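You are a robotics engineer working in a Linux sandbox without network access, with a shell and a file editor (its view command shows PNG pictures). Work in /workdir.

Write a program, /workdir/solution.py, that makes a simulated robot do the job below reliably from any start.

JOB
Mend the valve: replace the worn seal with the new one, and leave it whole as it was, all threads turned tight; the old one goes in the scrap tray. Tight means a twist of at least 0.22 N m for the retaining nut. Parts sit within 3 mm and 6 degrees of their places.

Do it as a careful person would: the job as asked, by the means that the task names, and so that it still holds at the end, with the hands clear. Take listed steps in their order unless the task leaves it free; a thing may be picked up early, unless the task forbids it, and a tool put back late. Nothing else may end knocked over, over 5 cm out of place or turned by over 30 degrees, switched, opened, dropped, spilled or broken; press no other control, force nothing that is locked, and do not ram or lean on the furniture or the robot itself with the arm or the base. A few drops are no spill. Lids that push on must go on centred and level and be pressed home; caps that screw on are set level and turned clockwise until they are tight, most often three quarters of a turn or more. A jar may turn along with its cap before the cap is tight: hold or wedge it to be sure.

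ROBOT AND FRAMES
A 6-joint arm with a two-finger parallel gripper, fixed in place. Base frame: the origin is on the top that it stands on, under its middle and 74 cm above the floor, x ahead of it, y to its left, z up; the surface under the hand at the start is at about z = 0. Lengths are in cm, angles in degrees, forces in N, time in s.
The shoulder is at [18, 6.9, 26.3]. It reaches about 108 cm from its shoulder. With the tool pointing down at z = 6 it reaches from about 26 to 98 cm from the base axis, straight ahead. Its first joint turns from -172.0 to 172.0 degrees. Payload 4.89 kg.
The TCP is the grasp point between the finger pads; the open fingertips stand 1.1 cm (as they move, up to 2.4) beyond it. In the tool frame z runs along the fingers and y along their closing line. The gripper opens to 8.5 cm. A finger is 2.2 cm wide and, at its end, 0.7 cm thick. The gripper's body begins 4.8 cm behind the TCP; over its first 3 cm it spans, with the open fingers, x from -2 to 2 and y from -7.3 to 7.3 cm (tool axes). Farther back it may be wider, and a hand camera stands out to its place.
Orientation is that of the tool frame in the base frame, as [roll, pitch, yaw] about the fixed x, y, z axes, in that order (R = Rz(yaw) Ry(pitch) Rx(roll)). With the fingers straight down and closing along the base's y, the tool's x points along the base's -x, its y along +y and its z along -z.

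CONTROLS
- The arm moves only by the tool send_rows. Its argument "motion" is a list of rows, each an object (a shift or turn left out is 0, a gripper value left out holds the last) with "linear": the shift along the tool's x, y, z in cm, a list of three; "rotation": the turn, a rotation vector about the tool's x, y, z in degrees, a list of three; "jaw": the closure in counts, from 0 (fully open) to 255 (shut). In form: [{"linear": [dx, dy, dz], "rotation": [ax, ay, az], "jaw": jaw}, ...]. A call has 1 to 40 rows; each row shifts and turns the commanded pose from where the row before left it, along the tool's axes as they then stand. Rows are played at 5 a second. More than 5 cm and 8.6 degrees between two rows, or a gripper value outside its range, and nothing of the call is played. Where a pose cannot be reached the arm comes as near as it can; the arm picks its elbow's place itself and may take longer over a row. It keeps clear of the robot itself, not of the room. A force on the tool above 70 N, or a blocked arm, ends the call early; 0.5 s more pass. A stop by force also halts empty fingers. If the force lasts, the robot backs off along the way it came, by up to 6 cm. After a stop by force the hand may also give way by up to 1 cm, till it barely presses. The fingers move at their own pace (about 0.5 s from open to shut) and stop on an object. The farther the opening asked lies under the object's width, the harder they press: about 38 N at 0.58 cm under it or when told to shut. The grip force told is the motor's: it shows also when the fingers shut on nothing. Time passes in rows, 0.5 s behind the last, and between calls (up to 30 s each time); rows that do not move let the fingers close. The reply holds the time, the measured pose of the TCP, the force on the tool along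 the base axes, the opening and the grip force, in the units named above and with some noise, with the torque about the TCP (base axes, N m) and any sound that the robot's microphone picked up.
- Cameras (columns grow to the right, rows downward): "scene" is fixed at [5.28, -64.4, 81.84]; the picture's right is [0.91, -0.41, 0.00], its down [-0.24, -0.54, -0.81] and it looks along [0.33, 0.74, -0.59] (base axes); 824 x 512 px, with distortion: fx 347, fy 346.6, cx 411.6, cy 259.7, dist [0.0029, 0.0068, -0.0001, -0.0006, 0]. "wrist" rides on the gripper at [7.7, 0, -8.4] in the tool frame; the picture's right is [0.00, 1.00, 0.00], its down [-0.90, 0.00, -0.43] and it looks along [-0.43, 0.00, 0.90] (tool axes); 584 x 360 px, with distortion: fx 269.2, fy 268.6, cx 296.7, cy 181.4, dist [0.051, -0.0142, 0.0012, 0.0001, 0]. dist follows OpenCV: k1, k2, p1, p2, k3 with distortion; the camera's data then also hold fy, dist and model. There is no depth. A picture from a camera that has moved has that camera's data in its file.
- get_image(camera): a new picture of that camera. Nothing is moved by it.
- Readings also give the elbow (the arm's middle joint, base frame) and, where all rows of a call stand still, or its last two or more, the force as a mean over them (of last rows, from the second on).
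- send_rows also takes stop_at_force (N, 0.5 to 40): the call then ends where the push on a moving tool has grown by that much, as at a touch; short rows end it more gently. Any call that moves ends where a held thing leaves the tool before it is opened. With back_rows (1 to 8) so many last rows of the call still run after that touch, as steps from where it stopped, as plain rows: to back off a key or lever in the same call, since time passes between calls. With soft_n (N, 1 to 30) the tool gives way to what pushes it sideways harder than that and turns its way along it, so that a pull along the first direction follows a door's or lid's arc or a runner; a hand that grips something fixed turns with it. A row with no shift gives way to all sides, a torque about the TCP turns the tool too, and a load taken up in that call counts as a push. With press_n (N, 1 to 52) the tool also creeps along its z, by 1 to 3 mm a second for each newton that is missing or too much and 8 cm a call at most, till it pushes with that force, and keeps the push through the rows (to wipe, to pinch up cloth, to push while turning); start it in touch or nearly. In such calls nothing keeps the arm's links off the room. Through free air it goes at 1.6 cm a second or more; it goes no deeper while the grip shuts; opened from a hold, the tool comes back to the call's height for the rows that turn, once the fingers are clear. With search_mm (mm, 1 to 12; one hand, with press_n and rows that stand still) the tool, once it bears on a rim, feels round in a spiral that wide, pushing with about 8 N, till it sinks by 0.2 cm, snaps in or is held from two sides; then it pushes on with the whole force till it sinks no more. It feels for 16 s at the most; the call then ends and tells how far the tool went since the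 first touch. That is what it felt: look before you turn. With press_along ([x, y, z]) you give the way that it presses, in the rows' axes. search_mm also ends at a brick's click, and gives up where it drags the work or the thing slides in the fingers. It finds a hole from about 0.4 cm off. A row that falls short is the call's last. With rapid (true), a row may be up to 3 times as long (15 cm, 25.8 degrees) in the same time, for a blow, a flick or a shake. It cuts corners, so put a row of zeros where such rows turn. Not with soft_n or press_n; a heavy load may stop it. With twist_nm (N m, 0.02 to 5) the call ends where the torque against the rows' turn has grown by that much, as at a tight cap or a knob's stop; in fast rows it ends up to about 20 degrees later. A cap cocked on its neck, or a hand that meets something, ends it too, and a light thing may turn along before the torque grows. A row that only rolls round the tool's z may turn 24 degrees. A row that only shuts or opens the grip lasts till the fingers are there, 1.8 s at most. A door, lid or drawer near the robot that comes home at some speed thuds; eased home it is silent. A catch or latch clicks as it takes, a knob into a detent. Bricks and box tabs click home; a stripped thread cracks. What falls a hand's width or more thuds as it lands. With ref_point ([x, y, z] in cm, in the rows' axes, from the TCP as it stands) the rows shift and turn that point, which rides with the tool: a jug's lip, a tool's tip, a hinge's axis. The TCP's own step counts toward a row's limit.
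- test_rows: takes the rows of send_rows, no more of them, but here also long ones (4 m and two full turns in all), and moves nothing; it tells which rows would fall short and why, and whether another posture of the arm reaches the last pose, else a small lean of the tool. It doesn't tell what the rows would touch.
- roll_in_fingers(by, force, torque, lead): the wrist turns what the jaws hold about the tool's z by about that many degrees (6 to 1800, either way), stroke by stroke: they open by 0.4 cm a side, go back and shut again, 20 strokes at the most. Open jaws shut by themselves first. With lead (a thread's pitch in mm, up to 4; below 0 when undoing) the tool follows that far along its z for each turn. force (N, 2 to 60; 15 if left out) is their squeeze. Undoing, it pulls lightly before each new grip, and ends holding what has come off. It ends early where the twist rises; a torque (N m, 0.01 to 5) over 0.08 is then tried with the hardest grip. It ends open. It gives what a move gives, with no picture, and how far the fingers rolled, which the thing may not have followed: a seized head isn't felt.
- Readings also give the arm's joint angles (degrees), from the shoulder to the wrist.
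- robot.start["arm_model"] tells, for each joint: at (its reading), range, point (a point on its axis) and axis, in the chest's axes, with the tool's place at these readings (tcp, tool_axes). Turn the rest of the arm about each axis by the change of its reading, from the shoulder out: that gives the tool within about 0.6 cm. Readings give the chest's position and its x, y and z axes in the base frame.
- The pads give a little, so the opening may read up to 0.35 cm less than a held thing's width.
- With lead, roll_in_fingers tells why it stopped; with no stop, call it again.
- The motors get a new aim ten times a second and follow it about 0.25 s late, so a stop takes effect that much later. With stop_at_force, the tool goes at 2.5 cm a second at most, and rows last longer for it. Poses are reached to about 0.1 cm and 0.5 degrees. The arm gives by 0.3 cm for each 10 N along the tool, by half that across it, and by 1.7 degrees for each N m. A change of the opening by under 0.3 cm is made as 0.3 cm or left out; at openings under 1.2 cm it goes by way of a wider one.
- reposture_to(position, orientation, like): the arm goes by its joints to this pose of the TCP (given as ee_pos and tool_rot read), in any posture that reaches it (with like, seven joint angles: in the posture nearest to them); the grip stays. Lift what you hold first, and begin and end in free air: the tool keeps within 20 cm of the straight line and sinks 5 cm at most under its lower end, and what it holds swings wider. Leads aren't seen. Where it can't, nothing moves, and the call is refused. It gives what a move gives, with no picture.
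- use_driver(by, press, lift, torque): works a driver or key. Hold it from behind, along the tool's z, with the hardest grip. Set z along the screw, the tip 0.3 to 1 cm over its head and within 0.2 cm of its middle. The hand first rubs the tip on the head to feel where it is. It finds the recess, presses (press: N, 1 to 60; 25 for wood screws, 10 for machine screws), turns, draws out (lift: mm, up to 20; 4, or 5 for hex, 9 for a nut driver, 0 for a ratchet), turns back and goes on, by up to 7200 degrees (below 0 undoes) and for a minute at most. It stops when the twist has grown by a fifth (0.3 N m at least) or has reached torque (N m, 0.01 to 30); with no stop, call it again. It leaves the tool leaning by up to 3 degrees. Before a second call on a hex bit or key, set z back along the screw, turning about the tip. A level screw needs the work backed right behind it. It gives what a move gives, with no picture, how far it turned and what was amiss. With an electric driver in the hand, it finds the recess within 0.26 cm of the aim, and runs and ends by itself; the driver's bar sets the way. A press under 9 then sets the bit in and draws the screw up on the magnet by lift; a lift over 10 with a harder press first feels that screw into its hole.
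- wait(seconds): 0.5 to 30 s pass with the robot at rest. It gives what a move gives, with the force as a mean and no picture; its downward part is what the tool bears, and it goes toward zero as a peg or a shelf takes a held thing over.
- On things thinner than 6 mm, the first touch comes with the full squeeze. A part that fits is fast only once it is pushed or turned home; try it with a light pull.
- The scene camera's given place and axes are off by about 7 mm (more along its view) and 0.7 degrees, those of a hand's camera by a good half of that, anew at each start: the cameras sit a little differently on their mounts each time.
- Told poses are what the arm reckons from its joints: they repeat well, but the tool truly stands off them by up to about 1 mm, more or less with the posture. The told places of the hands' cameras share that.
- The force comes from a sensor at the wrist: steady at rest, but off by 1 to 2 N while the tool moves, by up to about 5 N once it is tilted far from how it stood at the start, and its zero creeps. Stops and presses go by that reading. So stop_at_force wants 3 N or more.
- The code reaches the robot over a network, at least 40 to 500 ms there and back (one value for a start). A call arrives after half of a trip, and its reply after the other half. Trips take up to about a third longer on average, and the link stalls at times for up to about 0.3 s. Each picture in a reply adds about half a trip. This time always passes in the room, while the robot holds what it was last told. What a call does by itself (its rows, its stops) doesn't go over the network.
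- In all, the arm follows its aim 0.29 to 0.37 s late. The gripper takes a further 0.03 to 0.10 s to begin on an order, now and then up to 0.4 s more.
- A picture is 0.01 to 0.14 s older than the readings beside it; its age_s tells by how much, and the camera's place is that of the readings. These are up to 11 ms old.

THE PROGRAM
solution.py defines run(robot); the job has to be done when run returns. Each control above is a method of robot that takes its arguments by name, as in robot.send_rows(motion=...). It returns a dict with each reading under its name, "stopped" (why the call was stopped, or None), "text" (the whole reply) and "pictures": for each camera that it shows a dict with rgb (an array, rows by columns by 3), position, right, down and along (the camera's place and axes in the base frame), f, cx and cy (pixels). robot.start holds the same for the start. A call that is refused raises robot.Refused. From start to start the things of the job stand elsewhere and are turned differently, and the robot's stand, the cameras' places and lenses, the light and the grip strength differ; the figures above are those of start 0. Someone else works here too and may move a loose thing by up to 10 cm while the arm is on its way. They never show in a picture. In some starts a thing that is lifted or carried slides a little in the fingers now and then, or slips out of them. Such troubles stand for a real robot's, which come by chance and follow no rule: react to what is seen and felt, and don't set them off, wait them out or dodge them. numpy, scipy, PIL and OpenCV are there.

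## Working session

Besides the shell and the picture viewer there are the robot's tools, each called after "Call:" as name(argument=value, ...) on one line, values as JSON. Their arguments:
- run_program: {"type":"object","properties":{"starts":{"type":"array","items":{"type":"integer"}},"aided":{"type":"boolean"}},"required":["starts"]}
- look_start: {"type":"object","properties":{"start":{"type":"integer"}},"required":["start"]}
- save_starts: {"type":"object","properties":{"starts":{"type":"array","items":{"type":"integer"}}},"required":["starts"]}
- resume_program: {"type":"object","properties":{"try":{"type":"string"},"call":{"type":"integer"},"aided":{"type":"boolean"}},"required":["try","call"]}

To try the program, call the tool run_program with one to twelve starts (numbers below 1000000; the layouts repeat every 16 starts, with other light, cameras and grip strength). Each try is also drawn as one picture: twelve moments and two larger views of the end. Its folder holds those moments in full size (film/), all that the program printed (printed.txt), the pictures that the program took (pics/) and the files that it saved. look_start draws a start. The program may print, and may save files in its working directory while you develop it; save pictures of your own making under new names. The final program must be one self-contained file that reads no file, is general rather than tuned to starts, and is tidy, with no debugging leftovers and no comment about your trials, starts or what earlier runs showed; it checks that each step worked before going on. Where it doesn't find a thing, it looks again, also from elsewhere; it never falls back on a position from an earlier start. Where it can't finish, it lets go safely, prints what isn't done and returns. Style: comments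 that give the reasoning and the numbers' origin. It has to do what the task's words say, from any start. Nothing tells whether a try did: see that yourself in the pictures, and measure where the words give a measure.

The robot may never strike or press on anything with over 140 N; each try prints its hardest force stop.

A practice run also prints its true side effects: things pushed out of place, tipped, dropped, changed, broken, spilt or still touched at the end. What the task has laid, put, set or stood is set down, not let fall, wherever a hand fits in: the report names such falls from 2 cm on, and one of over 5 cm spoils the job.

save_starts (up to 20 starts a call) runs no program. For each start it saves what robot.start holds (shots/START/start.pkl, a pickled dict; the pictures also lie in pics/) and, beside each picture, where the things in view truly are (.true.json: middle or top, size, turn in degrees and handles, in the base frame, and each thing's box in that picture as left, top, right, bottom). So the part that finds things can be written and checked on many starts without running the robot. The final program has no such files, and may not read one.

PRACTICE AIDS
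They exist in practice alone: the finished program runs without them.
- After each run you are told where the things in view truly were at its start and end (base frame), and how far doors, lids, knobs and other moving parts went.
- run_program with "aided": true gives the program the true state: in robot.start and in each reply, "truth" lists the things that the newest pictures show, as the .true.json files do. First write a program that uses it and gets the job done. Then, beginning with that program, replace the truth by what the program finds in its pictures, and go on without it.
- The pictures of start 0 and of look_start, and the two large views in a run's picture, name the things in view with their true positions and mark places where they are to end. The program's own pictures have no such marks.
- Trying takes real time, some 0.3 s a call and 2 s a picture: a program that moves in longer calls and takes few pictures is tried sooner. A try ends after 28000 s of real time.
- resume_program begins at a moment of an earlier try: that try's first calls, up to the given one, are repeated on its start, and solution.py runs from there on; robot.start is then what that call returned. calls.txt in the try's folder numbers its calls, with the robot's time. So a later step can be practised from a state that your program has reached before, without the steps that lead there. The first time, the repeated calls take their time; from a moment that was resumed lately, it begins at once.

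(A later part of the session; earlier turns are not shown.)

Call:
run_program(starts=[0,1,2,3,5,6,7,8,9,10,12,14], aided=true)

```text
start 0: the program ran to its end; ended at 408 s after 138 calls; force stops 0; side effects: none; picture: runs/014_start0/film.png
truly, at the start (base frame, cm): new seal middle [65.3, -32.8, 0.8], turned 51.0 degrees; piston middle [54.3, -23.5, 9.2], turned -45.0 degrees; float middle [54.3, -23.5, 13.6], turned -45.0 degrees; retaining nut middle [54.3, -23.5, 16.7], turned -45.0 degrees; flush button middle [54.3, -23.5, 20.0], turned -45.0 degrees; worn seal middle [54.3, -23.5, 5.8], turned -45.0 degrees; valve scrap top [78.5, -43.2, 0.4], turned -44.0 degrees
truly, at the end (base frame, cm): new seal middle [54.4, -23.5, 5.8], turned 53.0 degrees; piston middle [45.1, -42.1, 2.6], turned -44.0 degrees; float middle [40.2, -33.4, 1.8], turned -45.0 degrees; retaining nut middle [36.7, -21.4, 1.4], turned 99.0 degrees; flush button middle [43.6, -11.5, 1.3], turned -41.0 degrees; worn seal middle [78.7, -43.1, 1.2], turned -38.0 degrees; valve scrap top [78.5, -43.2, 0.4], turned -44.0 degrees; leaflet middle [75.4, -10.2, 13.3], turned -40.0 degrees; scrap tray middle [78.5, -43.2, 1.1], turned -44.0 degrees

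start 1: the program crashed; ended at 265 s after 48 calls; force stops 0; side effects: valve nut is still touched; picture: runs/014_start1/film.png
truly, at the start (base frame, cm): new seal middle [72.7, 1.6, 0.8], turned 11.0 degrees; piston middle [55.0, 6.8, 9.2], turned 0.0 degrees; float middle [55.0, 6.8, 13.6], turned 0.0 degrees; retaining nut middle [55.0, 6.8, 16.7], turned 0.0 degrees; flush button middle [55.0, 6.8, 20.0], turned 0.0 degrees; worn seal middle [55.0, 6.8, 5.8], turned 0.0 degrees; valve scrap top [85.0, 13.6, 0.4], turned -25.0 degrees
truly, at the end (base frame, cm): new seal middle [72.7, 1.6, 0.8], turned 11.0 degrees; piston middle [55.0, 6.8, 9.2], turned 0.0 degrees; float middle [55.0, 6.8, 13.6], turned 0.0 degrees; retaining nut middle [41.6, -3.6, 25.6], turned 133.0 degrees; flush button middle [39.0, 7.9, 1.3], turned 0.0 degrees; worn seal middle [55.0, 6.8, 5.8], turned 0.0 degrees; valve scrap top [85.0, 13.6, 0.4], turned -25.0 degrees
Traceback (most recent call last):
  File "solution.py", line 102, in run
    else: setdown(name,park[name],0)
          ~~~~~~~^^^^^^^^^^^^^^^^^^^
  File "solution.py", line 73, in setdown
    a.go(g+27*Z,tag='carry',hold=1)
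    ~~~~^^^^^^^^^^^^^^^^^^^^^^^^^^^
  File "solution.py", line 40, in go
    if 'out of reach' in r['text']: raise RuntimeError('reach')
                                    ^^^^^^^^^^^^^^^^^^^^^^^^^^^
RuntimeError: reach

start 2: the program ran to its end; ended at 789 s after 214 calls; force stops 0; side effects: none; picture: runs/014_start2/film.png
truly, at the start (base frame, cm): new seal middle [73.9, 3.7, 0.8], turned -126.0 degrees; piston middle [55.0, 6.8, 9.2], turned 0.0 degrees; float middle [55.0, 6.8, 13.6], turned 0.0 degrees; retaining nut middle [55.0, 6.8, 16.7], turned 0.0 degrees; flush button middle [55.0, 6.8, 20.0], turned 0.0 degrees; worn seal middle [55.0, 6.8, 5.8], turned 0.0 degrees; valve scrap top [90.5, 6.6, 0.4], turned 16.0 degrees
truly, at the end (base frame, cm): new seal middle [55.0, 6.8, 5.8], turned -125.0 degrees; piston middle [54.9, 6.8, 9.2], turned 1.0 degrees; float middle [55.0, 6.8, 13.6], turned -3.0 degrees; retaining nut middle [55.0, 6.8, 16.7], turned 132.0 degrees; flush button middle [55.0, 6.8, 20.0], turned -7.0 degrees; worn seal middle [90.5, 6.6, 1.2], turned -1.0 degrees; valve scrap top [90.6, 6.6, 0.4], turned 16.0 degrees; leaflet middle [57.7, 28.7, 13.3], turned -8.0 degrees

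start 3: the program crashed; ended at 276 s after 47 calls; force stops 0; side effects: valve nut is still touched; picture: runs/014_start3/film.png
truly, at the start (base frame, cm): new seal middle [76.8, 4.2, 0.8], turned -28.0 degrees; piston middle [55.0, -3.2, 9.2], turned 0.0 degrees; float middle [55.0, -3.2, 13.6], turned 0.0 degrees; retaining nut middle [55.0, -3.2, 16.7], turned 0.0 degrees; flush button middle [55.0, -3.2, 20.0], turned 0.0 degrees; worn seal middle [55.0, -3.2, 5.8], turned 0.0 degrees; valve scrap top [83.3, -13.2, 0.4], turned 5.0 degrees; leaflet middle [56.2, 28.4, 13.3], turned 12.0 degrees
truly, at the end (base frame, cm): new seal middle [76.8, 4.2, 0.8], turned -28.0 degrees; piston middle [55.0, -3.2, 9.2], turned 0.0 degrees; float middle [55.0, -3.2, 13.6], turned 0.0 degrees; retaining nut middle [42.5, -13.1, 25.7], turned 142.0 degrees; flush button middle [39.0, -2.2, 1.3], turned 0.0 degrees; worn seal middle [55.0, -3.2, 5.8], turned 0.0 degrees; valve scrap top [83.3, -13.2, 0.4], turned 5.0 degrees
Traceback (most recent call last):
  File "solution.py", line 102, in run
    else: setdown(name,park[name],0)
          ~~~~~~~^^^^^^^^^^^^^^^^^^^
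  File "solution.py", line 73, in setdown
    a.go(g+27*Z,tag='carry',hold=1)
    ~~~~^^^^^^^^^^^^^^^^^^^^^^^^^^^
  File "solution.py", line 40, in go
    if 'out of reach' in r['text']: raise RuntimeError('reach')
                                    ^^^^^^^^^^^^^^^^^^^^^^^^^^^
RuntimeError: reach

start 5: the program ran to its end; ended at 140 s after 62 calls; force stops 0; side effects: none; picture: runs/014_start5/film.png
truly, at the start (base frame, cm): new seal middle [67.9, -8.6, 0.8], turned -121.0 degrees; piston middle [50.0, -3.2, 9.2], turned 0.0 degrees; float middle [50.0, -3.2, 13.6], turned 0.0 degrees; retaining nut middle [50.0, -3.2, 16.7], turned 0.0 degrees; flush button middle [50.0, -3.2, 20.0], turned 0.0 degrees; worn seal middle [50.0, -3.2, 5.8], turned 0.0 degrees; valve scrap top [83.8, -6.3, 0.4], turned -2.0 degrees
truly, at the end (base frame, cm): new seal middle [67.9, -8.6, 0.8], turned -121.0 degrees; piston middle [50.0, -3.2, 9.2], turned 0.0 degrees; float middle [50.0, -3.2, 13.6], turned 0.0 degrees; retaining nut middle [50.0, -3.2, 16.7], turned 0.0 degrees; flush button middle [33.6, -2.0, 1.3], turned 21.0 degrees; worn seal middle [50.0, -3.2, 5.8], turned 0.0 degrees; valve scrap top [83.8, -6.3, 0.4], turned -2.0 degrees; leaflet middle [45.1, 22.9, 13.3], turned -4.0 degrees; scrap tray middle [83.8, -6.3, 1.1], turned -2.0 degrees

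start 6: the program crashed; ended at 4 s after 3 calls; force stops 0; side effects: none; picture: runs/014_start6/film.png
truly, at the start (base frame, cm): new seal middle [29.4, 52.2, 0.8], turned 117.0 degrees; piston middle [23.5, 40.2, 9.2], turned 45.0 degrees; float middle [23.5, 40.2, 13.6], turned 45.0 degrees; retaining nut middle [23.5, 40.2, 16.7], turned 45.0 degrees; flush button middle [23.5, 40.2, 20.0], turned 45.0 degrees; worn seal middle [23.5, 40.2, 5.8], turned 45.0 degrees; valve scrap top [49.7, 53.5, 0.4], turned 50.0 degrees; leaflet middle [4.0, 64.8, 13.3], turned 30.0 degrees
truly, at the end (base frame, cm): new seal middle [29.4, 52.2, 0.8], turned 117.0 degrees; piston middle [23.5, 40.2, 9.2], turned 45.0 degrees; float middle [23.5, 40.2, 13.6], turned 45.0 degrees; retaining nut middle [23.5, 40.2, 16.7], turned 45.0 degrees; flush button middle [23.5, 40.2, 20.0], turned 45.0 degrees; worn seal middle [23.5, 40.2, 5.8], turned 45.0 degrees; valve scrap top [49.7, 53.5, 0.4], turned 50.0 degrees
Traceback (most recent call last):
  File "solution.py", line 61, in run
    a.go(V-12*U(rad)+46*Z,rad,0,hold=1);a.look('over')
    ~~~~^^^^^^^^^^^^^^^^^^^^^^^^^^^^^^^
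  File "solution.py", line 40, in go
    if 'out of reach' in r['text']: raise RuntimeError('reach')
                                    ^^^^^^^^^^^^^^^^^^^^^^^^^^^
RuntimeError: reach

start 7: the program ran to its end; ended at 358 s after 96 calls; force stops 8, the hardest at 112 N; side effects: valve float is still touched; picture: runs/014_start7/film.png
truly, at the start (base frame, cm): new seal middle [76.1, 5.3, 0.8], turned -74.0 degrees; piston middle [60.0, 6.8, 9.2], turned 0.0 degrees; float middle [60.0, 6.8, 13.6], turned 0.0 degrees; retaining nut middle [60.0, 6.8, 16.7], turned 0.0 degrees; flush button middle [60.0, 6.8, 20.0], turned 0.0 degrees; worn seal middle [60.0, 6.8, 5.8], turned 0.0 degrees; valve scrap top [91.0, 9.0, 0.4], turned -148.0 degrees; leaflet middle [61.1, 31.0, 13.3], turned 2.0 degrees
truly, at the end (base frame, cm): new seal middle [76.1, 5.3, 0.8], turned -74.0 degrees; piston middle [60.0, 6.9, 9.2], turned -19.0 degrees; float middle [60.0, 6.9, 13.6], turned -64.0 degrees; retaining nut middle [60.0, 6.8, 17.7], turned -137.0 degrees; flush button middle [44.0, 7.7, 1.3], turned 0.0 degrees; worn seal middle [60.0, 6.8, 5.8], turned 0.0 degrees; valve scrap top [91.0, 9.0, 0.4], turned -148.0 degrees; leaflet middle [61.1, 31.0, 13.3], turned 2.0 degrees; scrap tray middle [91.0, 9.0, 1.1], turned -148.0 degrees

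start 8: the program ran to its end; ended at 719 s after 217 calls; force stops 0; side effects: none; picture: runs/014_start8/film.png
truly, at the start (base frame, cm): new seal middle [74.3, 20.4, 0.8], turned -92.0 degrees; piston middle [60.0, 16.8, 9.2], turned 0.0 degrees; float middle [60.0, 16.8, 13.6], turned 0.0 degrees; retaining nut middle [60.0, 16.8, 16.7], turned 0.0 degrees; flush button middle [60.0, 16.8, 20.0], turned 0.0 degrees; worn seal middle [60.0, 16.8, 5.8], turned 0.0 degrees; valve scrap top [77.9, 6.2, 0.4], turned 88.0 degrees
truly, at the end (base frame, cm): new seal middle [60.0, 16.8, 5.8], turned -92.0 degrees; piston middle [60.0, 16.9, 9.2], turned 3.0 degrees; float middle [60.1, 16.9, 13.6], turned 1.0 degrees; retaining nut middle [60.0, 16.8, 16.7], turned 139.0 degrees; flush button middle [60.0, 16.8, 20.0], turned 2.0 degrees; worn seal middle [78.0, 6.3, 1.2], turned 5.0 degrees; valve scrap top [78.0, 6.2, 0.4], turned 89.0 degrees; scrap tray middle [78.0, 6.2, 1.1], turned 89.0 degrees; leaflet middle [70.5, 39.7, 13.3], turned 13.0 degrees

start 9: the program ran to its end; ended at 375 s after 118 calls; force stops 0; side effects: none; picture: runs/014_start9/film.png
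truly, at the start (base frame, cm): new seal middle [77.9, -1.6, 0.8], turned 90.0 degrees; piston middle [50.0, 6.8, 9.2], turned 0.0 degrees; float middle [50.0, 6.8, 13.6], turned 0.0 degrees; retaining nut middle [50.0, 6.8, 16.7], turned 0.0 degrees; flush button middle [50.0, 6.8, 20.0], turned 0.0 degrees; worn seal middle [50.0, 6.8, 5.8], turned 0.0 degrees; valve scrap top [67.6, 11.1, 0.4], turned -132.0 degrees
truly, at the end (base frame, cm): new seal middle [74.1, -9.8, 0.8], turned 88.0 degrees; piston middle [59.0, -12.1, 2.6], turned 0.0 degrees; float middle [47.1, -10.2, 1.8], turned 0.0 degrees; retaining nut middle [36.0, -4.2, 1.4], turned 124.0 degrees; flush button middle [34.0, 7.8, 1.3], turned -1.0 degrees; worn seal middle [67.6, 11.2, 1.2], turned 0.0 degrees; valve scrap top [67.6, 11.2, 0.4], turned -132.0 degrees; scrap tray middle [67.6, 11.2, 1.1], turned -132.0 degrees; leaflet middle [54.1, 41.1, 13.3], turned -4.0 degrees

start 10: the program ran to its end; ended at 692 s after 214 calls; force stops 0; side effects: none; picture: runs/014_start10/film.png
truly, at the start (base frame, cm): new seal middle [48.6, -40.3, 0.8], turned 173.0 degrees; piston middle [40.2, -30.5, 9.2], turned -45.0 degrees; float middle [40.2, -30.5, 13.6], turned -45.0 degrees; retaining nut middle [40.2, -30.5, 16.7], turned -45.0 degrees; flush button middle [40.2, -30.5, 20.0], turned -45.0 degrees; worn seal middle [40.2, -30.5, 5.8], turned -45.0 degrees; valve scrap top [62.6, -51.2, 0.4], turned -67.0 degrees; leaflet middle [56.0, -6.6, 13.3], turned -53.0 degrees
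truly, at the end (base frame, cm): new seal middle [40.2, -30.6, 5.8], turned 173.0 degrees; piston middle [40.3, -30.5, 9.2], turned -46.0 degrees; float middle [40.2, -30.5, 13.6], turned -48.0 degrees; retaining nut middle [40.2, -30.5, 16.8], turned 86.0 degrees; flush button middle [40.2, -30.5, 20.0], turned -46.0 degrees; worn seal middle [62.7, -51.2, 1.2], turned -49.0 degrees; valve scrap top [62.6, -51.2, 0.4], turned -67.0 degrees; leaflet middle [56.0, -6.6, 13.3], turned -53.0 degrees; scrap tray middle [62.6, -51.2, 1.1], turned -67.0 degrees

start 12: the program ran to its end; ended at 711 s after 214 calls; force stops 0; side effects: none; picture: runs/014_start12/film.png
truly, at the start (base frame, cm): new seal middle [75.6, -2.1, 0.8], turned 150.0 degrees; piston middle [60.0, -8.2, 9.2], turned 0.0 degrees; float middle [60.0, -8.2, 13.6], turned 0.0 degrees; retaining nut middle [60.0, -8.2, 16.7], turned 0.0 degrees; flush button middle [60.0, -8.2, 20.0], turned 0.0 degrees; worn seal middle [60.0, -8.2, 5.8], turned 0.0 degrees; valve scrap top [78.8, -19.1, 0.4], turned -56.0 degrees; leaflet middle [64.9, 18.2, 13.3], turned -9.0 degrees
truly, at the end (base frame, cm): new seal middle [60.0, -8.2, 5.8], turned 151.0 degrees; piston middle [60.1, -8.2, 9.2], turned 0.0 degrees; float middle [60.0, -8.3, 13.6], turned 1.0 degrees; retaining nut middle [60.0, -8.2, 16.7], turned 142.0 degrees; flush button middle [60.0, -8.2, 20.0], turned 6.0 degrees; worn seal middle [78.9, -19.1, 1.2], turned 5.0 degrees; valve scrap top [78.9, -19.1, 0.4], turned -56.0 degrees; scrap tray middle [78.9, -19.1, 1.1], turned -56.0 degrees; leaflet middle [64.9, 18.2, 13.3], turned -9.0 degrees

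start 14: the program crashed; ended at 253 s after 47 calls; force stops 0; side effects: valve nut is still touched; picture: runs/014_start14/film.png
truly, at the start (base frame, cm): new seal middle [71.4, -4.8, 0.8], turned -20.0 degrees; piston middle [55.0, -8.2, 9.2], turned 0.0 degrees; float middle [55.0, -8.2, 13.6], turned 0.0 degrees; retaining nut middle [55.0, -8.2, 16.7], turned 0.0 degrees; flush button middle [55.0, -8.2, 20.0], turned 0.0 degrees; worn seal middle [55.0, -8.2, 5.8], turned 0.0 degrees; valve scrap top [74.8, -17.1, 0.4], turned -159.0 degrees; leaflet middle [66.2, 16.2, 13.3], turned 8.0 degrees
truly, at the end (base frame, cm): new seal middle [71.4, -4.8, 0.8], turned -20.0 degrees; piston middle [55.0, -8.2, 9.2], turned 0.0 degrees; float middle [55.0, -8.2, 13.6], turned 0.0 degrees; retaining nut middle [42.5, -18.0, 25.6], turned 145.0 degrees; flush button middle [39.0, -7.1, 1.3], turned 0.0 degrees; worn seal middle [55.0, -8.2, 5.8], turned 0.0 degrees; valve scrap top [74.8, -17.1, 0.4], turned -159.0 degrees; scrap tray middle [74.8, -17.1, 1.1], turned -159.0 degrees
Traceback (most recent call last):
  File "solution.py", line 102, in run
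    else: setdown(name,park[name],0)
          ~~~~~~~^^^^^^^^^^^^^^^^^^^
  File "solution.py", line 73, in setdown
    a.go(g+27*Z,tag='carry',hold=1)
    ~~~~^^^^^^^^^^^^^^^^^^^^^^^^^^^
  File "solution.py", line 40, in go
    if 'out of reach' in r['text']: raise RuntimeError('reach')
                                    ^^^^^^^^^^^^^^^^^^^^^^^^^^^
RuntimeError: reach
```

```bash
cd /workdir; ls; ls runs | tail -30; cat aided.py
```

```text
aided.py
body.py
cal0.py
geo.py
last.sh
lib0.py
m4.npy
pics
pr.py
runs
sheet.py
shots
side.py
solution.py
start0
up.py
v
002_start4
003_start4
004_start4
005_start4
006_start4
007_start4
008_start4
009_start4
010_start4
011_start4
012_start4
013_start4
014_start0
014_start1
014_start10
014_start12
014_start14
014_start2
014_start3
014_start5
014_start6
014_start7
014_start8
014_start9
import numpy as np, json
from scipy.spatial.transform import Rotation as Rot
LOG=open('log.txt','w',buffering=1)
def log(*a): print(*a,file=LOG)
Z=np.array([0,0,1.])
def orient(az,tilt): return Rot.from_euler('z',az,degrees=True).as_matrix()@np.diag([-1.,1,-1])@Rot.from_euler('y',-tilt,degrees=True).as_matrix()
def U(az): return np.array([np.cos(np.radians(az)),np.sin(np.radians(az)),0])
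def J(w): return int(np.clip(round((8.52-w)/8.52*255),0,255))
CAM=np.array([7.7,0,-8.4]); ALONG=np.array([-0.43,0,0.90]);ALONG/=np.linalg.norm(ALONG)
class Arm:
    def __init__(s,robot):
        s.r=robot; s.last=robot.start; s.az=0; s.tilt=0; s.sync(); s.held=None; s.T={}; s.note(s.last); s.n=0
    def note(s,r):
        for t in r.get('truth',[]):
            if 'centre' in t: s.T[t['name']]=t
            elif t['name']=='valve scrap': s.T['tray']={'centre':t['top'],'yaw':t['yaw'],'tilt':0}
    def sync(s):
        s.p=np.array(s.last['ee_pos'],float); s.R=Rot.from_euler('xyz',s.last['tool_rot'],degrees=True).as_matrix()
        a=np.degrees(np.arctan2(-s.R[0,1],s.R[1,1])); s.az+=(a-s.az+180)%360-180
    def got(s,r,tag=''):
        s.last=r; s.note(r); s.n+=1
        extra=[l[:90] for l in r['text'].split('\n') if l.startswith(('heard','out of','fingers r'))]
        h=''
        if s.held:
            t=s.T[s.held]; h=(np.round(np.array(t['centre'])-r['ee_pos'],1).tolist(),t['tilt'],t['yaw'])
        log(s.n,tag,r['clock'],r['ee_pos'],'F',r.get('mean force',r['contact_force']),'Tz',r['ft_torque'][2],'w',r['grip_width'],r['grip_force'],h,extra or '',(r['stopped'] or '')[:70])
        return r
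    def go(s,p,az=None,tilt=None,step=4.0,jaw=None,hold=0,tag='go',**kw):
        az=s.az if az is None else az; tilt=s.tilt if tilt is None else tilt; p=np.array(p,float)
        n=int(max(1,np.ceil(np.linalg.norm(p-s.p)/step),np.ceil(np.hypot(az-s.az,tilt-s.tilt)/7)))
        rows=[];R=s.R
        for i in range(1,n+1):
            Rn=orient(s.az+(az-s.az)*i/n,s.tilt+(tilt-s.tilt)*i/n)
            rows.append({'linear':(R.T@(p-s.p)/n).tolist(),'rotation':Rot.from_matrix(R.T@Rn).as_rotvec(degrees=True).tolist()});R=Rn
        rows+=[{'linear':[0,0,0]}]*hold
        if jaw is not None: rows[0]['jaw']=jaw
        for i in range(0,len(rows),40):
            r=s.got(s.r.send_rows(motion=rows[i:i+40],**kw),tag)
            if r['stopped']: break
        if 'out of reach' in r['text']: raise RuntimeError('reach')
        if r['stopped']:
            d=(p-s.p)/max(np.linalg.norm(p-s.p),1e-6); p=s.p+d*((np.array(r['ee_pos'])-s.p)@d)
        s.p=p;s.R=R;s.az=az;s.tilt=tilt
        return r
    def jaw(s,j,tag='jaw'): return s.got(s.r.send_rows(motion=[{'jaw':j}]+[{'linear':[0,0,0]}]*2),tag)
    def look(s,tag):
        r=s.r.get_image(camera='wrist'); s.note(r); s.n+=1
        pic=r['pictures']['wrist']
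        META.append(dict(tag=tag,call=s.n,pos=[float(v) for v in pic['position']],ee=s.last['ee_pos'],rot=s.last['tool_rot'],w=s.last['grip_width'],held=s.held,truth=r['truth']))
        json.dump(META,open('meta.json','w'))
    def view(s,target,az,tilt,dist,tag):
        R=orient(az,tilt); s.go(np.array(target)-R@(ALONG*dist+CAM),az,tilt,hold=1); s.look(tag)
    def pos(s,name): return np.array(s.T[name]['centre'][:2]+[0.])
META=[]
# name: foot on valve, height, width, tilt, tcp above foot, tcp behind the axis
PARTS={'flush button':(18.8,2.5,4.4,0,2.9,0),'retaining nut':(15.4,2.7,4.8,0,2.5,0),'float':(11.8,3.6,5.8,45,2.4,0.4),'piston':(6.6,5.2,5.4,45,3.4,0.4),'worn seal':(5,1.6,3.6,45,3.0,0.83),'new seal':(5,1.6,3.6,45,3.0,0.83)}
def run(robot):
    a=Arm(robot); robot.get_image(camera='scene'); a.n+=1
    V=a.pos('piston'); rad=np.degrees(np.arctan2(V[1],V[0]-6)); yaw=a.T['piston']['yaw']; az=rad+65
    a.go([a.p[0],a.p[1],46])
    a.go(V-12*U(rad)+46*Z,rad,0,hold=1);a.look('over')
    a.go(V-12*U(rad)+46*Z-5*U(rad+90),rad,0,hold=1);a.look('over')
    a.go(V-6*U(rad+90)+46*Z,rad-90,0,hold=1);a.look('over')
    a.go(V+30*Z,rad-110,0,hold=1);a.look('cal')
    a.go(V+38*Z-5*U(rad),rad,0,hold=1);a.look('cal')
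    a.go(V+27*Z,rad+120,0,hold=1);a.look('cal')
    a.view(V+10*Z,az,28,29,'cal')
    a.go(V+27*Z-3*U(rad),rad,0,hold=1);a.look('cal')
    ex,ey=U(yaw),U(yaw+90)
    park={'flush button':V-16*ex+1*ey,'retaining nut':V-14*ex-11*ey,'float':V-3*ex-17*ey,'piston':V+9*ex-19*ey}
    def setdown(name,P,z):
        foot,h,w,tilt,up,back=PARTS[name]; g=P-back*U(a.az)
        a.go(g+27*Z,tag='carry',hold=1)
        if name=='worn seal':
            a.go(g+14*Z,tag='carry',hold=1); a.look('tray'); g=a.pos('tray')-back*U(a.az)
        a.go(g+(up+z+2)*Z,tag='carry',hold=1); a.look('hand '+name)
        a.go(g+(up+z-0.6)*Z,step=0.25,stop_at_force=4,tag='set')
        a.held=None; a.jaw(J(min(8.5,w+2))); a.go(a.p+6*Z-(3*U(a.az) if tilt else 0),hold=1); a.look('set '+name); a.go([a.p[0],a.p[1],27])
    for name in ('flush button','retaining nut','float','piston','worn seal'):
        log('=== off',name)
        foot,h,w,tilt,up,back=PARTS[name]; A=az if tilt else rad
        g=V-back*U(A)+(foot+up)*Z
        a.go(V+27*Z-(5*U(A) if tilt else 0),A,tilt,jaw=J(min(8.5,w+2.5)))
        if tilt: a.go(g-5*U(A)+3*Z)
        a.go(g,step=1,hold=1,stop_at_force=8); a.look('at '+name)
        if name=='retaining nut':
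            a.jaw(255)
            for k in range(3):
                r=a.got(robot.roll_in_fingers(by=-1800,force=30,lead=-2),'roll'); a.sync()
                if r['stopped']: break
        else: a.jaw(255)
        a.held=name
        if name=='flush button':
            for k in range(8):
                r=a.go(a.p+0.25*Z,hold=2,tag='pull')
                if 'pop' in r['text']: break
        if name=='worn seal': a.go(a.p+2*Z,step=0.4,hold=2,tag='pull')
        a.go([a.p[0],a.p[1],21+up],step=0.8,hold=1,tag='lift'); a.look('lifted '+name)
        a.go([a.p[0],a.p[1],27])
        if a.last['grip_width']<1: log('DROPPED'); a.look('drop'); robot.get_image(camera='scene'); return
        if name=='worn seal': setdown(name,a.pos('tray'),0.4)
        else: setdown(name,park[name],0)
    for name in ('new seal','piston','float','retaining nut','flush button'):
        log('=== on',name)
        foot,h,w,tilt,up,back=PARTS[name]; A=az if tilt else rad
        P=a.pos(name); a.go(P+27*Z-6*U(A),A,0,jaw=0,hold=1); a.look('find '+name); P=a.pos(name)
        for k in range(3):
            g=P-back*U(A)+up*Z
            a.go([g[0],g[1],27],A,tilt,jaw=J(min(8.5,w+2.5)))
            a.go(g+7*Z-(3*U(A) if tilt else 0),hold=1); a.look('pre '+name)
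            if np.linalg.norm(a.pos(name)-P)<0.5: break
            log('MOVED',name,P,a.pos(name)); P=a.pos(name)
        if a.T[name]['tilt']>5: log('TIPPED',a.T[name]); return
        a.go(g,step=1,hold=1,stop_at_force=8)
        a.jaw(J(3.1) if name=='new seal' else 255); a.held=name; a.look('grip '+name)
        a.go([a.p[0],a.p[1],27],tag='carry')
        g=V-back*U(A)
        a.go(g+27*Z,tag='carry'); a.go(g+(21+up)*Z,hold=1,tag='carry'); a.look('above '+name)
        t=a.T[name]; off=V-a.pos(name)
        if np.linalg.norm(off)>2 or t['centre'][2]<20: log('DROPPED',t); robot.get_image(camera='scene'); return
        if t['tilt']>6: log('TILTED',t)
        g=a.p*[1,1,0]+off*(np.linalg.norm(off)>0.12); up=a.last['ee_pos'][2]-t['centre'][2]+h/2
        if name=='flush button':
            a.go(g+(20.3+up)*Z); a.go(g+(18.8+up-1.5)*Z,step=0.1,stop_at_force=4,tag='touch')
            for k in range(12):
                r=a.go(a.p-0.2*Z,hold=2,tag='push')
                if r['mean force'][2]>45: break
            a.go(np.array(r['ee_pos']))
        elif name=='retaining nut':
            a.go(g+(16+up)*Z,step=0.2,stop_at_force=5,tag='touch')
            for k in range(3):
                r=a.got(robot.roll_in_fingers(by=1800,force=20,lead=2,torque=0.4),'roll'); a.sync()
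                if r['stopped']: break
        elif name=='new seal':
            a.go(g+(16.5+up)*Z,step=0.2,hold=2,tag='on'); a.jaw(255)
            a.go(g+(foot+1+up)*Z,step=0.6,hold=2,tag='slide')
            a.go(g+(foot-1.5+up)*Z,step=0.2,stop_at_force=12,tag='seat')
        else:
            a.go(g+(17+up)*Z,step=0.3,hold=2,stop_at_force=10,tag='on')
            a.go(g+(foot-0.6+up)*Z,step=0.4,stop_at_force=8,tag='seat')
        a.held=None; a.jaw(J(min(8.5,w+2.5))); a.go(a.p+(3*Z-5*U(A) if tilt else 4*Z),hold=1); a.look('put '+name); log(a.T[name]); a.go([a.p[0],a.p[1],27])
    a.view(V+10*Z,az,28,29,'end')
```

```bash
cd /workdir; for s in 5 0 9; do echo "#### $s"; tail -n 22 runs/014_start$s/log.txt | cut -c1-200; done
```

```text
#### 5
36 go 47.7 [33.88, -2.21, 28.94] F [0.5, 0.4, -0.9] Tz 0.0 w 6.39 0.0   
=== off retaining nut
37 go 49.3 [50.0, -3.21, 28.96] F [0.1, 0.7, -0.5] Tz 0.01 w 7.32 0.0   
38 go 53.8 [50.03, -3.22, 19.91] F [0.0, 1.0, 0.2] Tz 0.02 w 7.32 0.0   
40 jaw 55.6 [50.07, -3.19, 20.48] F [-0.75, 3.31, 11.3] Tz 0.0 w 2.08 37.5   
41 roll 113.1 [49.96, -3.19, 21.1] F [0.78, 0.9, -0.63] Tz 0.01 w 3.25 0.0  ['fingers rolled: -133.0'] it turns too hard, or the strokes slip, at about 0.53 N m
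42 lift 114.6 [49.91, -3.17, 23.47] F [0.7, 0.5, -1.5] Tz 0.0 w 3.25 0.0 ([0.1, -0.0, -6.8], 0, 0.0)  
44 go 115.5 [49.92, -3.17, 26.99] F [0.6, 1.1, -1.4] Tz -0.01 w 3.25 0.0 ([0.1, -0.0, -10.3], 0, 0.0)  
45 carry 117.4 [36.01, -14.21, 26.96] F [0.6, 1.3, -0.3] Tz 0.01 w 3.25 0.0 ([14.0, 11.0, -10.3], 0, 0.0)  
46 carry 119.5 [36.0, -14.19, 4.48] F [0.8, 0.4, -0.1] Tz 0.01 w 3.25 0.0 ([14.0, 11.0, 12.2], 0, 0.0)  
48 set 122.4 [36.0, -14.21, 2.31] F [0.7, 0.6, -0.1] Tz 0.0 w 3.25 0.1 ([14.0, 11.0, 14.4], 0, 0.0)  stopped in row 11: the force on the tool changed by as much as was ask
49 jaw 123.9 [36.0, -14.21, 2.31] F [0.65, 0.89, -0.3] Tz 0.01 w 6.85 0.1   
50 go 125.3 [35.98, -14.21, 8.3] F [0.9, 0.7, -1.2] Tz 0.0 w 6.85 0.1   
52 go 127.1 [35.99, -14.19, 27.04] F [0.4, 0.3, -1.3] Tz 0.0 w 6.85 0.0   
=== off float
53 go 130.5 [47.54, -7.53, 26.97] F [0.6, -1.5, -2.0] Tz 0.15 w 8.25 0.1   
54 go 131.8 [47.37, -7.91, 17.16] F [1.6, -1.0, -1.6] Tz 0.22 w 8.25 0.0   
55 go 135.0 [49.72, -3.51, 14.21] F [1.0, -1.4, -1.8] Tz 0.19 w 8.25 0.0   
57 jaw 136.6 [49.74, -3.56, 14.25] F [2.12, -2.93, -0.85] Tz 0.42 w 5.8 37.7   
58 lift 138.7 [49.8, -3.48, 18.54] F [3.8, -2.4, -5.1] Tz 0.23 w 4.8 37.1 ([0.2, 0.3, -4.9], 0, 0.0)  stopped in row 7: the held thing left the tool; the commanded pose is 
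60 go 139.8 [49.79, -3.47, 25.29] F [1.1, -0.4, -2.6] Tz 0.15 w 0.0 30.2 ([0.2, 0.3, -11.7], 0, 0.0)  stopped in row 3: the held thing left the tool; the commanded pose is 
DROPPED
#### 0
112 jaw 366.5 [64.66, -33.48, 3.14] F [-0.91, 1.52, -1.27] Tz -0.19 w 3.12 1.3   
114 carry 368.6 [64.65, -33.52, 27.1] F [-0.6, 1.3, -2.4] Tz -0.16 w 3.04 1.3 ([0.8, 0.6, -2.8], 1, 52.0)  
115 carry 370.1 [53.65, -24.12, 27.03] F [-0.6, 1.3, -2.0] Tz -0.16 w 3.04 1.8 ([0.8, 0.6, -2.7], 1, 52.0)  
116 carry 371.2 [53.68, -24.15, 24.09] F [-0.8, 1.3, -1.9] Tz -0.17 w 3.04 1.5 ([0.7, 0.6, -2.8], 1, 52.0)  
118 on 376.5 [53.55, -24.2, 20.64] F [-4.6, 4.62, 12.39] Tz -0.08 w 3.48 18.7 ([0.9, 0.7, -2.6], 6, 53.0)  
119 jaw 378.1 [53.56, -24.18, 20.61] F [-5.95, 3.53, 12.42] Tz -0.09 w 3.48 36.7 ([0.8, 0.7, -2.6], 6, 53.0)  
120 slide 382.8 [53.58, -24.16, 10.18] F [-4.85, 5.9, 14.84] Tz -0.09 w 3.48 37.1 ([0.8, 0.7, -2.6], 5, 53.0)  
121 seat 385.9 [53.58, -24.14, 8.39] F [-1.1, 2.1, -1.4] Tz -0.2 w 3.48 37.0 ([0.8, 0.6, -2.6], 0, 53.0)  stopped in row 12: the force on the tool changed by as much as was ask
122 jaw 387.5 [53.67, -24.17, 8.38] F [-0.83, 1.49, -1.8] Tz -0.16 w 6.16 0.0   
123 go 388.9 [49.75, -27.29, 11.41] F [-0.9, 1.0, -2.2] Tz -0.16 w 6.16 0.0   
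{'name': 'new seal', 'centre': [54.4, -23.5, 5.8], 'size': [5.8, 5.8, 1.6], 'yaw': 53.0, 'tilt': 0, 'foot_top_z': [5.0, 6.6]}
125 go 390.6 [49.77, -27.31, 27.07] F [-0.8, 1.6, -2.1] Tz -0.21 w 6.16 0.0   
=== on piston
126 go 392.9 [42.61, -47.32, 27.04] F [-0.3, 0.3, 0.2] Tz 0.0 w 8.52 0.1   
128 go 395.2 [46.99, -43.77, 27.05] F [-0.9, 1.3, -1.8] Tz -0.18 w 7.92 0.0   
129 go 397.2 [44.67, -45.62, 10.39] F [-0.8, 1.5, -2.3] Tz -0.17 w 7.92 0.0   
131 go 401.2 [47.0, -43.73, 3.48] F [-0.9, 1.4, -2.0] Tz -0.19 w 7.92 0.1   
132 jaw 403.0 [46.99, -43.74, 3.49] F [-0.91, 1.28, -1.95] Tz -0.16 w 5.32 37.7   
134 carry 404.8 [46.99, -43.76, 21.14] F [-0.7, 1.5, -2.3] Tz -0.2 w 0.0 19.0 ([-1.9, 1.7, -18.5], 0, -44.0)  stopped in row 5: the held thing left the tool; the commanded pose is 
135 carry 406.7 [53.97, -23.95, 26.96] F [-1.0, 1.4, -2.0] Tz -0.19 w 0.0 19.8 ([-8.9, -18.2, -24.4], 0, -44.0)  
136 carry 407.9 [53.99, -23.95, 24.38] F [-0.8, 1.4, -2.3] Tz -0.18 w 0.0 19.8 ([-8.9, -18.2, -21.8], 0, -44.0)  
DROPPED {'name': 'piston', 'centre': [45.1, -42.1, 2.6], 'size': [5.8, 5.8, 5.2], 'yaw': -44.0, 'tilt': 0, 'foot_top_z': [0.0, 5.2]}
#### 9
89 go 334.1 [49.74, 6.1, 8.02] F [-4.5, -0.1, -0.8] Tz -0.42 w 6.11 0.0   
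91 jaw 335.8 [49.75, 6.05, 8.06] F [-4.88, 0.09, 1.85] Tz -0.4 w 3.46 32.0   
92 pull 338.0 [49.71, 6.08, 9.98] F [-4.87, 0.57, -8.73] Tz -0.48 w 3.46 31.4 ([0.2, 0.7, -2.3], 0, 0.0)  
93 lift 343.3 [49.75, 6.09, 23.97] F [-4.7, -0.2, -1.3] Tz -0.46 w 2.21 31.4 ([0.2, 0.8, -2.7], 1, 0.0)  
95 go 344.3 [49.71, 6.13, 26.96] F [-4.7, 0.2, -1.4] Tz -0.46 w 2.11 31.7 ([0.2, 0.8, -2.7], 1, 0.0)  
96 carry 346.3 [67.32, 10.43, 26.96] F [-4.7, -0.1, -0.9] Tz -0.47 w 2.15 31.8 ([0.2, 0.8, -2.7], 1, 0.0)  
97 carry 348.1 [67.37, 10.41, 13.95] F [-4.6, 0.3, -0.8] Tz -0.43 w 2.21 31.6 ([0.2, 0.8, -2.6], 1, 0.0)  
99 carry 349.7 [67.36, 10.41, 5.34] F [-4.3, 0.1, -0.8] Tz -0.41 w 2.15 31.4 ([0.2, 0.8, -2.7], 1, 0.0)  
101 set 352.2 [67.37, 10.41, 3.9] F [-4.4, 0.3, -0.7] Tz -0.42 w 2.15 32.3 ([0.2, 0.8, -2.7], 1, 0.0)  stopped in row 9: the force on the tool changed by as much as was aske
102 jaw 353.8 [67.37, 10.41, 3.89] F [-4.72, 0.3, -0.7] Tz -0.45 w 5.64 0.0   
103 go 355.1 [66.42, 7.54, 9.89] F [-4.3, 0.3, -1.0] Tz -0.42 w 5.64 0.0   
105 go 357.0 [66.47, 7.53, 27.02] F [-4.6, 0.1, -1.0] Tz -0.47 w 5.64 0.0   
=== on new seal
106 go 359.3 [76.18, -7.28, 27.0] F [-0.2, 0.7, 0.4] Tz 0.02 w 8.51 0.1   
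108 go 361.6 [77.65, -2.33, 26.99] F [-4.5, -0.1, -0.8] Tz -0.42 w 6.11 0.1   
109 go 363.6 [76.84, -5.19, 9.97] F [-4.4, 0.1, -0.5] Tz -0.43 w 6.11 0.0   
111 go 367.8 [77.6, -2.29, 3.03] F [-4.3, 0.1, -0.5] Tz -0.39 w 6.11 0.0   
112 jaw 369.5 [77.59, -2.29, 3.03] F [-4.29, 0.11, -0.48] Tz -0.38 w 3.14 0.1   
114 carry 371.6 [77.65, -2.28, 27.03] F [-4.7, 0.1, -1.1] Tz -0.46 w 3.14 0.1 ([-3.6, -7.5, -26.2], 0, 88.0)  
115 carry 373.9 [49.71, 6.1, 26.98] F [-4.5, 0.1, -1.0] Tz -0.41 w 3.14 0.1 ([24.4, -15.9, -26.2], 0, 88.0)  
116 carry 375.1 [49.73, 6.06, 24.09] F [-4.5, 0.1, -0.3] Tz -0.41 w 3.14 0.0 ([24.4, -15.9, -23.3], 0, 88.0)  
DROPPED {'name': 'new seal', 'centre': [74.1, -9.8, 0.8], 'size': [5.8, 5.8, 1.6], 'yaw': 88.0, 'tilt': 0, 'foot_top_z': [0.0, 1.6]}
```

```bash
cd /workdir; for s in 7 1 3 14; do echo "#### $s"; grep -n -A16 "=== off retaining nut" runs/014_start$s/log.txt | cut -c1-260; done
```

```text
#### 7
24:=== off retaining nut
25-36 go 66.3 [59.99, 6.78, 26.96] F [0.7, 0.3, -0.4] Tz 0.01 w 7.28 0.0   
26-37 go 71.2 [59.91, 6.81, 17.88] F [0.3, 0.2, 0.4] Tz 0.01 w 7.28 0.0   
27-39 jaw 74.1 [59.92, 6.82, 17.93] F [-0.08, 0.05, 2.02] Tz -0.17 w 4.76 39.6   
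28-40 roll 137.0 [59.98, 6.8, 18.28] F [1.07, 0.26, 0.13] Tz 0.01 w 7.04 0.0  ['fingers rolled: -681.0'] 
29-41 roll 201.2 [60.02, 6.84, 18.63] F [0.78, 0.27, 0.19] Tz 0.03 w 6.84 0.2  ['fingers rolled: -710.0'] 
30-42 roll 266.7 [60.02, 6.8, 19.1] F [0.19, 0.03, 0.06] Tz 0.04 w 6.84 0.1  ['fingers rolled: -730.0'] 
31-43 lift 269.2 [60.01, 6.84, 23.5] F [1.1, 0.5, -0.6] Tz 0.0 w 6.84 0.1 ([-0.0, -0.0, -5.8], 0, -46.0)  
32-45 go 271.2 [59.98, 6.83, 27.02] F [0.9, 0.9, 0.1] Tz 0.02 w 6.84 0.0 ([0.0, -0.0, -9.3], 0, -46.0)  
33-46 carry 273.5 [46.0, -4.16, 27.02] F [1.0, -0.1, -0.2] Tz 0.02 w 6.84 0.0 ([14.0, 11.0, -9.3], 0, -46.0)  
34-47 carry 276.0 [45.95, -4.25, 4.52] F [0.6, 0.9, 0.2] Tz 0.02 w 6.84 0.1 ([14.0, 11.0, 13.2], 0, -46.0)  
35-49 set 280.0 [46.03, -4.22, 1.84] F [1.0, 0.3, 0.1] Tz 0.02 w 6.84 0.0 ([14.0, 11.0, 15.9], 0, -46.0)  
36-50 jaw 281.8 [46.02, -4.22, 1.85] F [0.8, 0.27, 0.23] Tz 0.02 w 6.84 0.1   
37-51 go 283.5 [46.02, -4.23, 7.87] F [1.0, -0.6, -0.4] Tz 0.01 w 6.84 0.1   
38-53 go 286.3 [45.95, -4.19, 26.93] F [0.5, -0.5, -1.2] Tz 0.01 w 6.84 0.1   
39-=== off float
40-54 go 290.0 [58.48, 2.1, 27.02] F [2.0, -1.3, 0.8] Tz 0.28 w 8.36 0.1   
#### 1
26:=== off retaining nut
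27-38 go 56.2 [55.01, 6.88, 26.96] F [-0.1, -0.2, -0.6] Tz 0.01 w 7.28 0.0   
28-39 go 60.8 [55.07, 6.86, 17.9] F [0.3, 0.2, 0.4] Tz 0.0 w 7.28 0.0   
29-41 jaw 62.9 [55.09, 6.8, 17.95] F [1.94, -1.78, 1.71] Tz -0.09 w 4.76 38.5   
30-42 roll 132.0 [55.0, 6.78, 18.35] F [0.54, -0.44, -0.07] Tz -0.01 w 7.04 0.1  ['fingers rolled: -850.0'] 
31-43 roll 197.0 [55.02, 6.77, 18.8] F [0.26, -0.53, 0.49] Tz -0.02 w 6.85 0.2  ['fingers rolled: -720.0'] 
32-44 roll 260.2 [55.05, 6.72, 19.7] F [0.8, 0.0, -0.5] Tz -0.02 w 4.63 37.3  ['fingers rolled: -730.0'] it has come off its thread and is still held
33-45 lift 262.2 [55.01, 6.73, 23.52] F [0.5, 0.0, -0.2] Tz -0.01 w 4.63 37.2 ([-0.1, 0.1, -1.3], 1, 133.0)  
34-47 go 263.5 [55.01, 6.71, 27.0] F [0.4, -0.1, -0.5] Tz -0.01 w 4.63 38.0 ([-0.0, 0.1, -1.3], 1, 133.0)  
35-48 carry 265.3 [41.62, -3.64, 26.94] F [0.9, 0.4, -0.1] Tz -0.02 w 4.63 37.9 ([-0.0, 0.0, -1.3], 1, 133.0) ['out of reach, approached as far as the arm can: row 5 (row 5: joint 6 at its end (1 is at '] 
#### 3
25:=== off retaining nut
26-37 go 62.3 [54.99, -3.21, 27.08] F [0.3, -0.2, 0.1] Tz 0.0 w 7.32 0.0   
27-38 go 67.1 [55.03, -3.21, 17.94] F [0.5, -0.4, 0.4] Tz 0.03 w 7.32 0.0   
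28-40 jaw 69.3 [55.06, -3.15, 17.97] F [1.74, 1.85, 0.38] Tz 0.06 w 4.8 35.7   
29-41 roll 139.6 [54.99, -3.12, 18.4] F [0.18, -0.34, 0.26] Tz -0.02 w 7.08 0.1  ['fingers rolled: -860.0'] 
30-42 roll 205.4 [55.04, -3.15, 18.78] F [0.04, 0.05, 0.42] Tz 0.01 w 7.08 0.1  ['fingers rolled: -720.0'] 
31-43 roll 269.7 [55.03, -3.08, 19.64] F [0.1, 0.6, -0.1] Tz 0.0 w 4.76 35.5  ['fingers rolled: -720.0'] it has come off its thread and is still held
32-44 lift 271.9 [55.03, -3.08, 23.51] F [0.1, 0.3, -0.7] Tz 0.0 w 4.76 35.9 ([0.1, -0.1, -1.4], 1, 143.0)  
33-46 go 273.5 [55.05, -3.12, 27.05] F [-0.5, 0.2, -0.2] Tz 0.01 w 4.76 35.9 ([0.1, -0.1, -1.4], 1, 143.0)  
34-47 carry 275.5 [42.51, -13.04, 27.0] F [0.1, 0.1, 0.2] Tz 0.01 w 4.76 35.8 ([-0.0, -0.1, -1.3], 1, 142.0) ['out of reach, approached as far as the arm can: row 5 (row 5: joint 6 at its end (1 is at '] 
#### 14
25:=== off retaining nut
26-37 go 51.1 [55.1, -8.17, 27.01] F [-0.3, 0.1, 0.4] Tz 0.0 w 7.25 0.0   
27-38 go 55.5 [55.02, -8.24, 17.92] F [0.6, 0.3, 0.6] Tz 0.01 w 7.25 0.1   
28-40 jaw 57.1 [55.03, -8.23, 17.97] F [-0.08, 0.65, 2.71] Tz -0.25 w 4.72 41.4   
29-41 roll 124.2 [55.05, -8.29, 18.46] F [0.4, 0.13, 0.07] Tz 0.0 w 6.95 0.1  ['fingers rolled: -860.0'] 
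30-42 roll 188.3 [55.01, -8.21, 18.85] F [0.38, 0.07, 0.12] Tz 0.0 w 6.93 0.1  ['fingers rolled: -720.0'] 
31-43 roll 248.9 [55.06, -8.29, 19.8] F [0.5, 0.5, -0.5] Tz 0.0 w 4.64 41.5  ['fingers rolled: -720.0'] it has come off its thread and is still held
32-44 lift 250.7 [55.03, -8.27, 23.49] F [0.5, 0.1, -0.3] Tz -0.01 w 4.64 41.3 ([-0.0, 0.1, -1.4], 1, 145.0)  
33-46 go 251.7 [55.0, -8.23, 26.97] F [0.3, 0.1, 0.1] Tz 0.0 w 4.64 41.6 ([0.0, 0.0, -1.4], 1, 145.0)  
34-47 carry 253.4 [42.51, -18.06, 26.98] F [1.1, 0.6, 0.1] Tz -0.01 w 4.64 41.5 ([-0.0, 0.1, -1.4], 1, 145.0) ['out of reach, approached as far as the arm can: row 5 (row 5: joint 6 at its end (1 is at '] 
```

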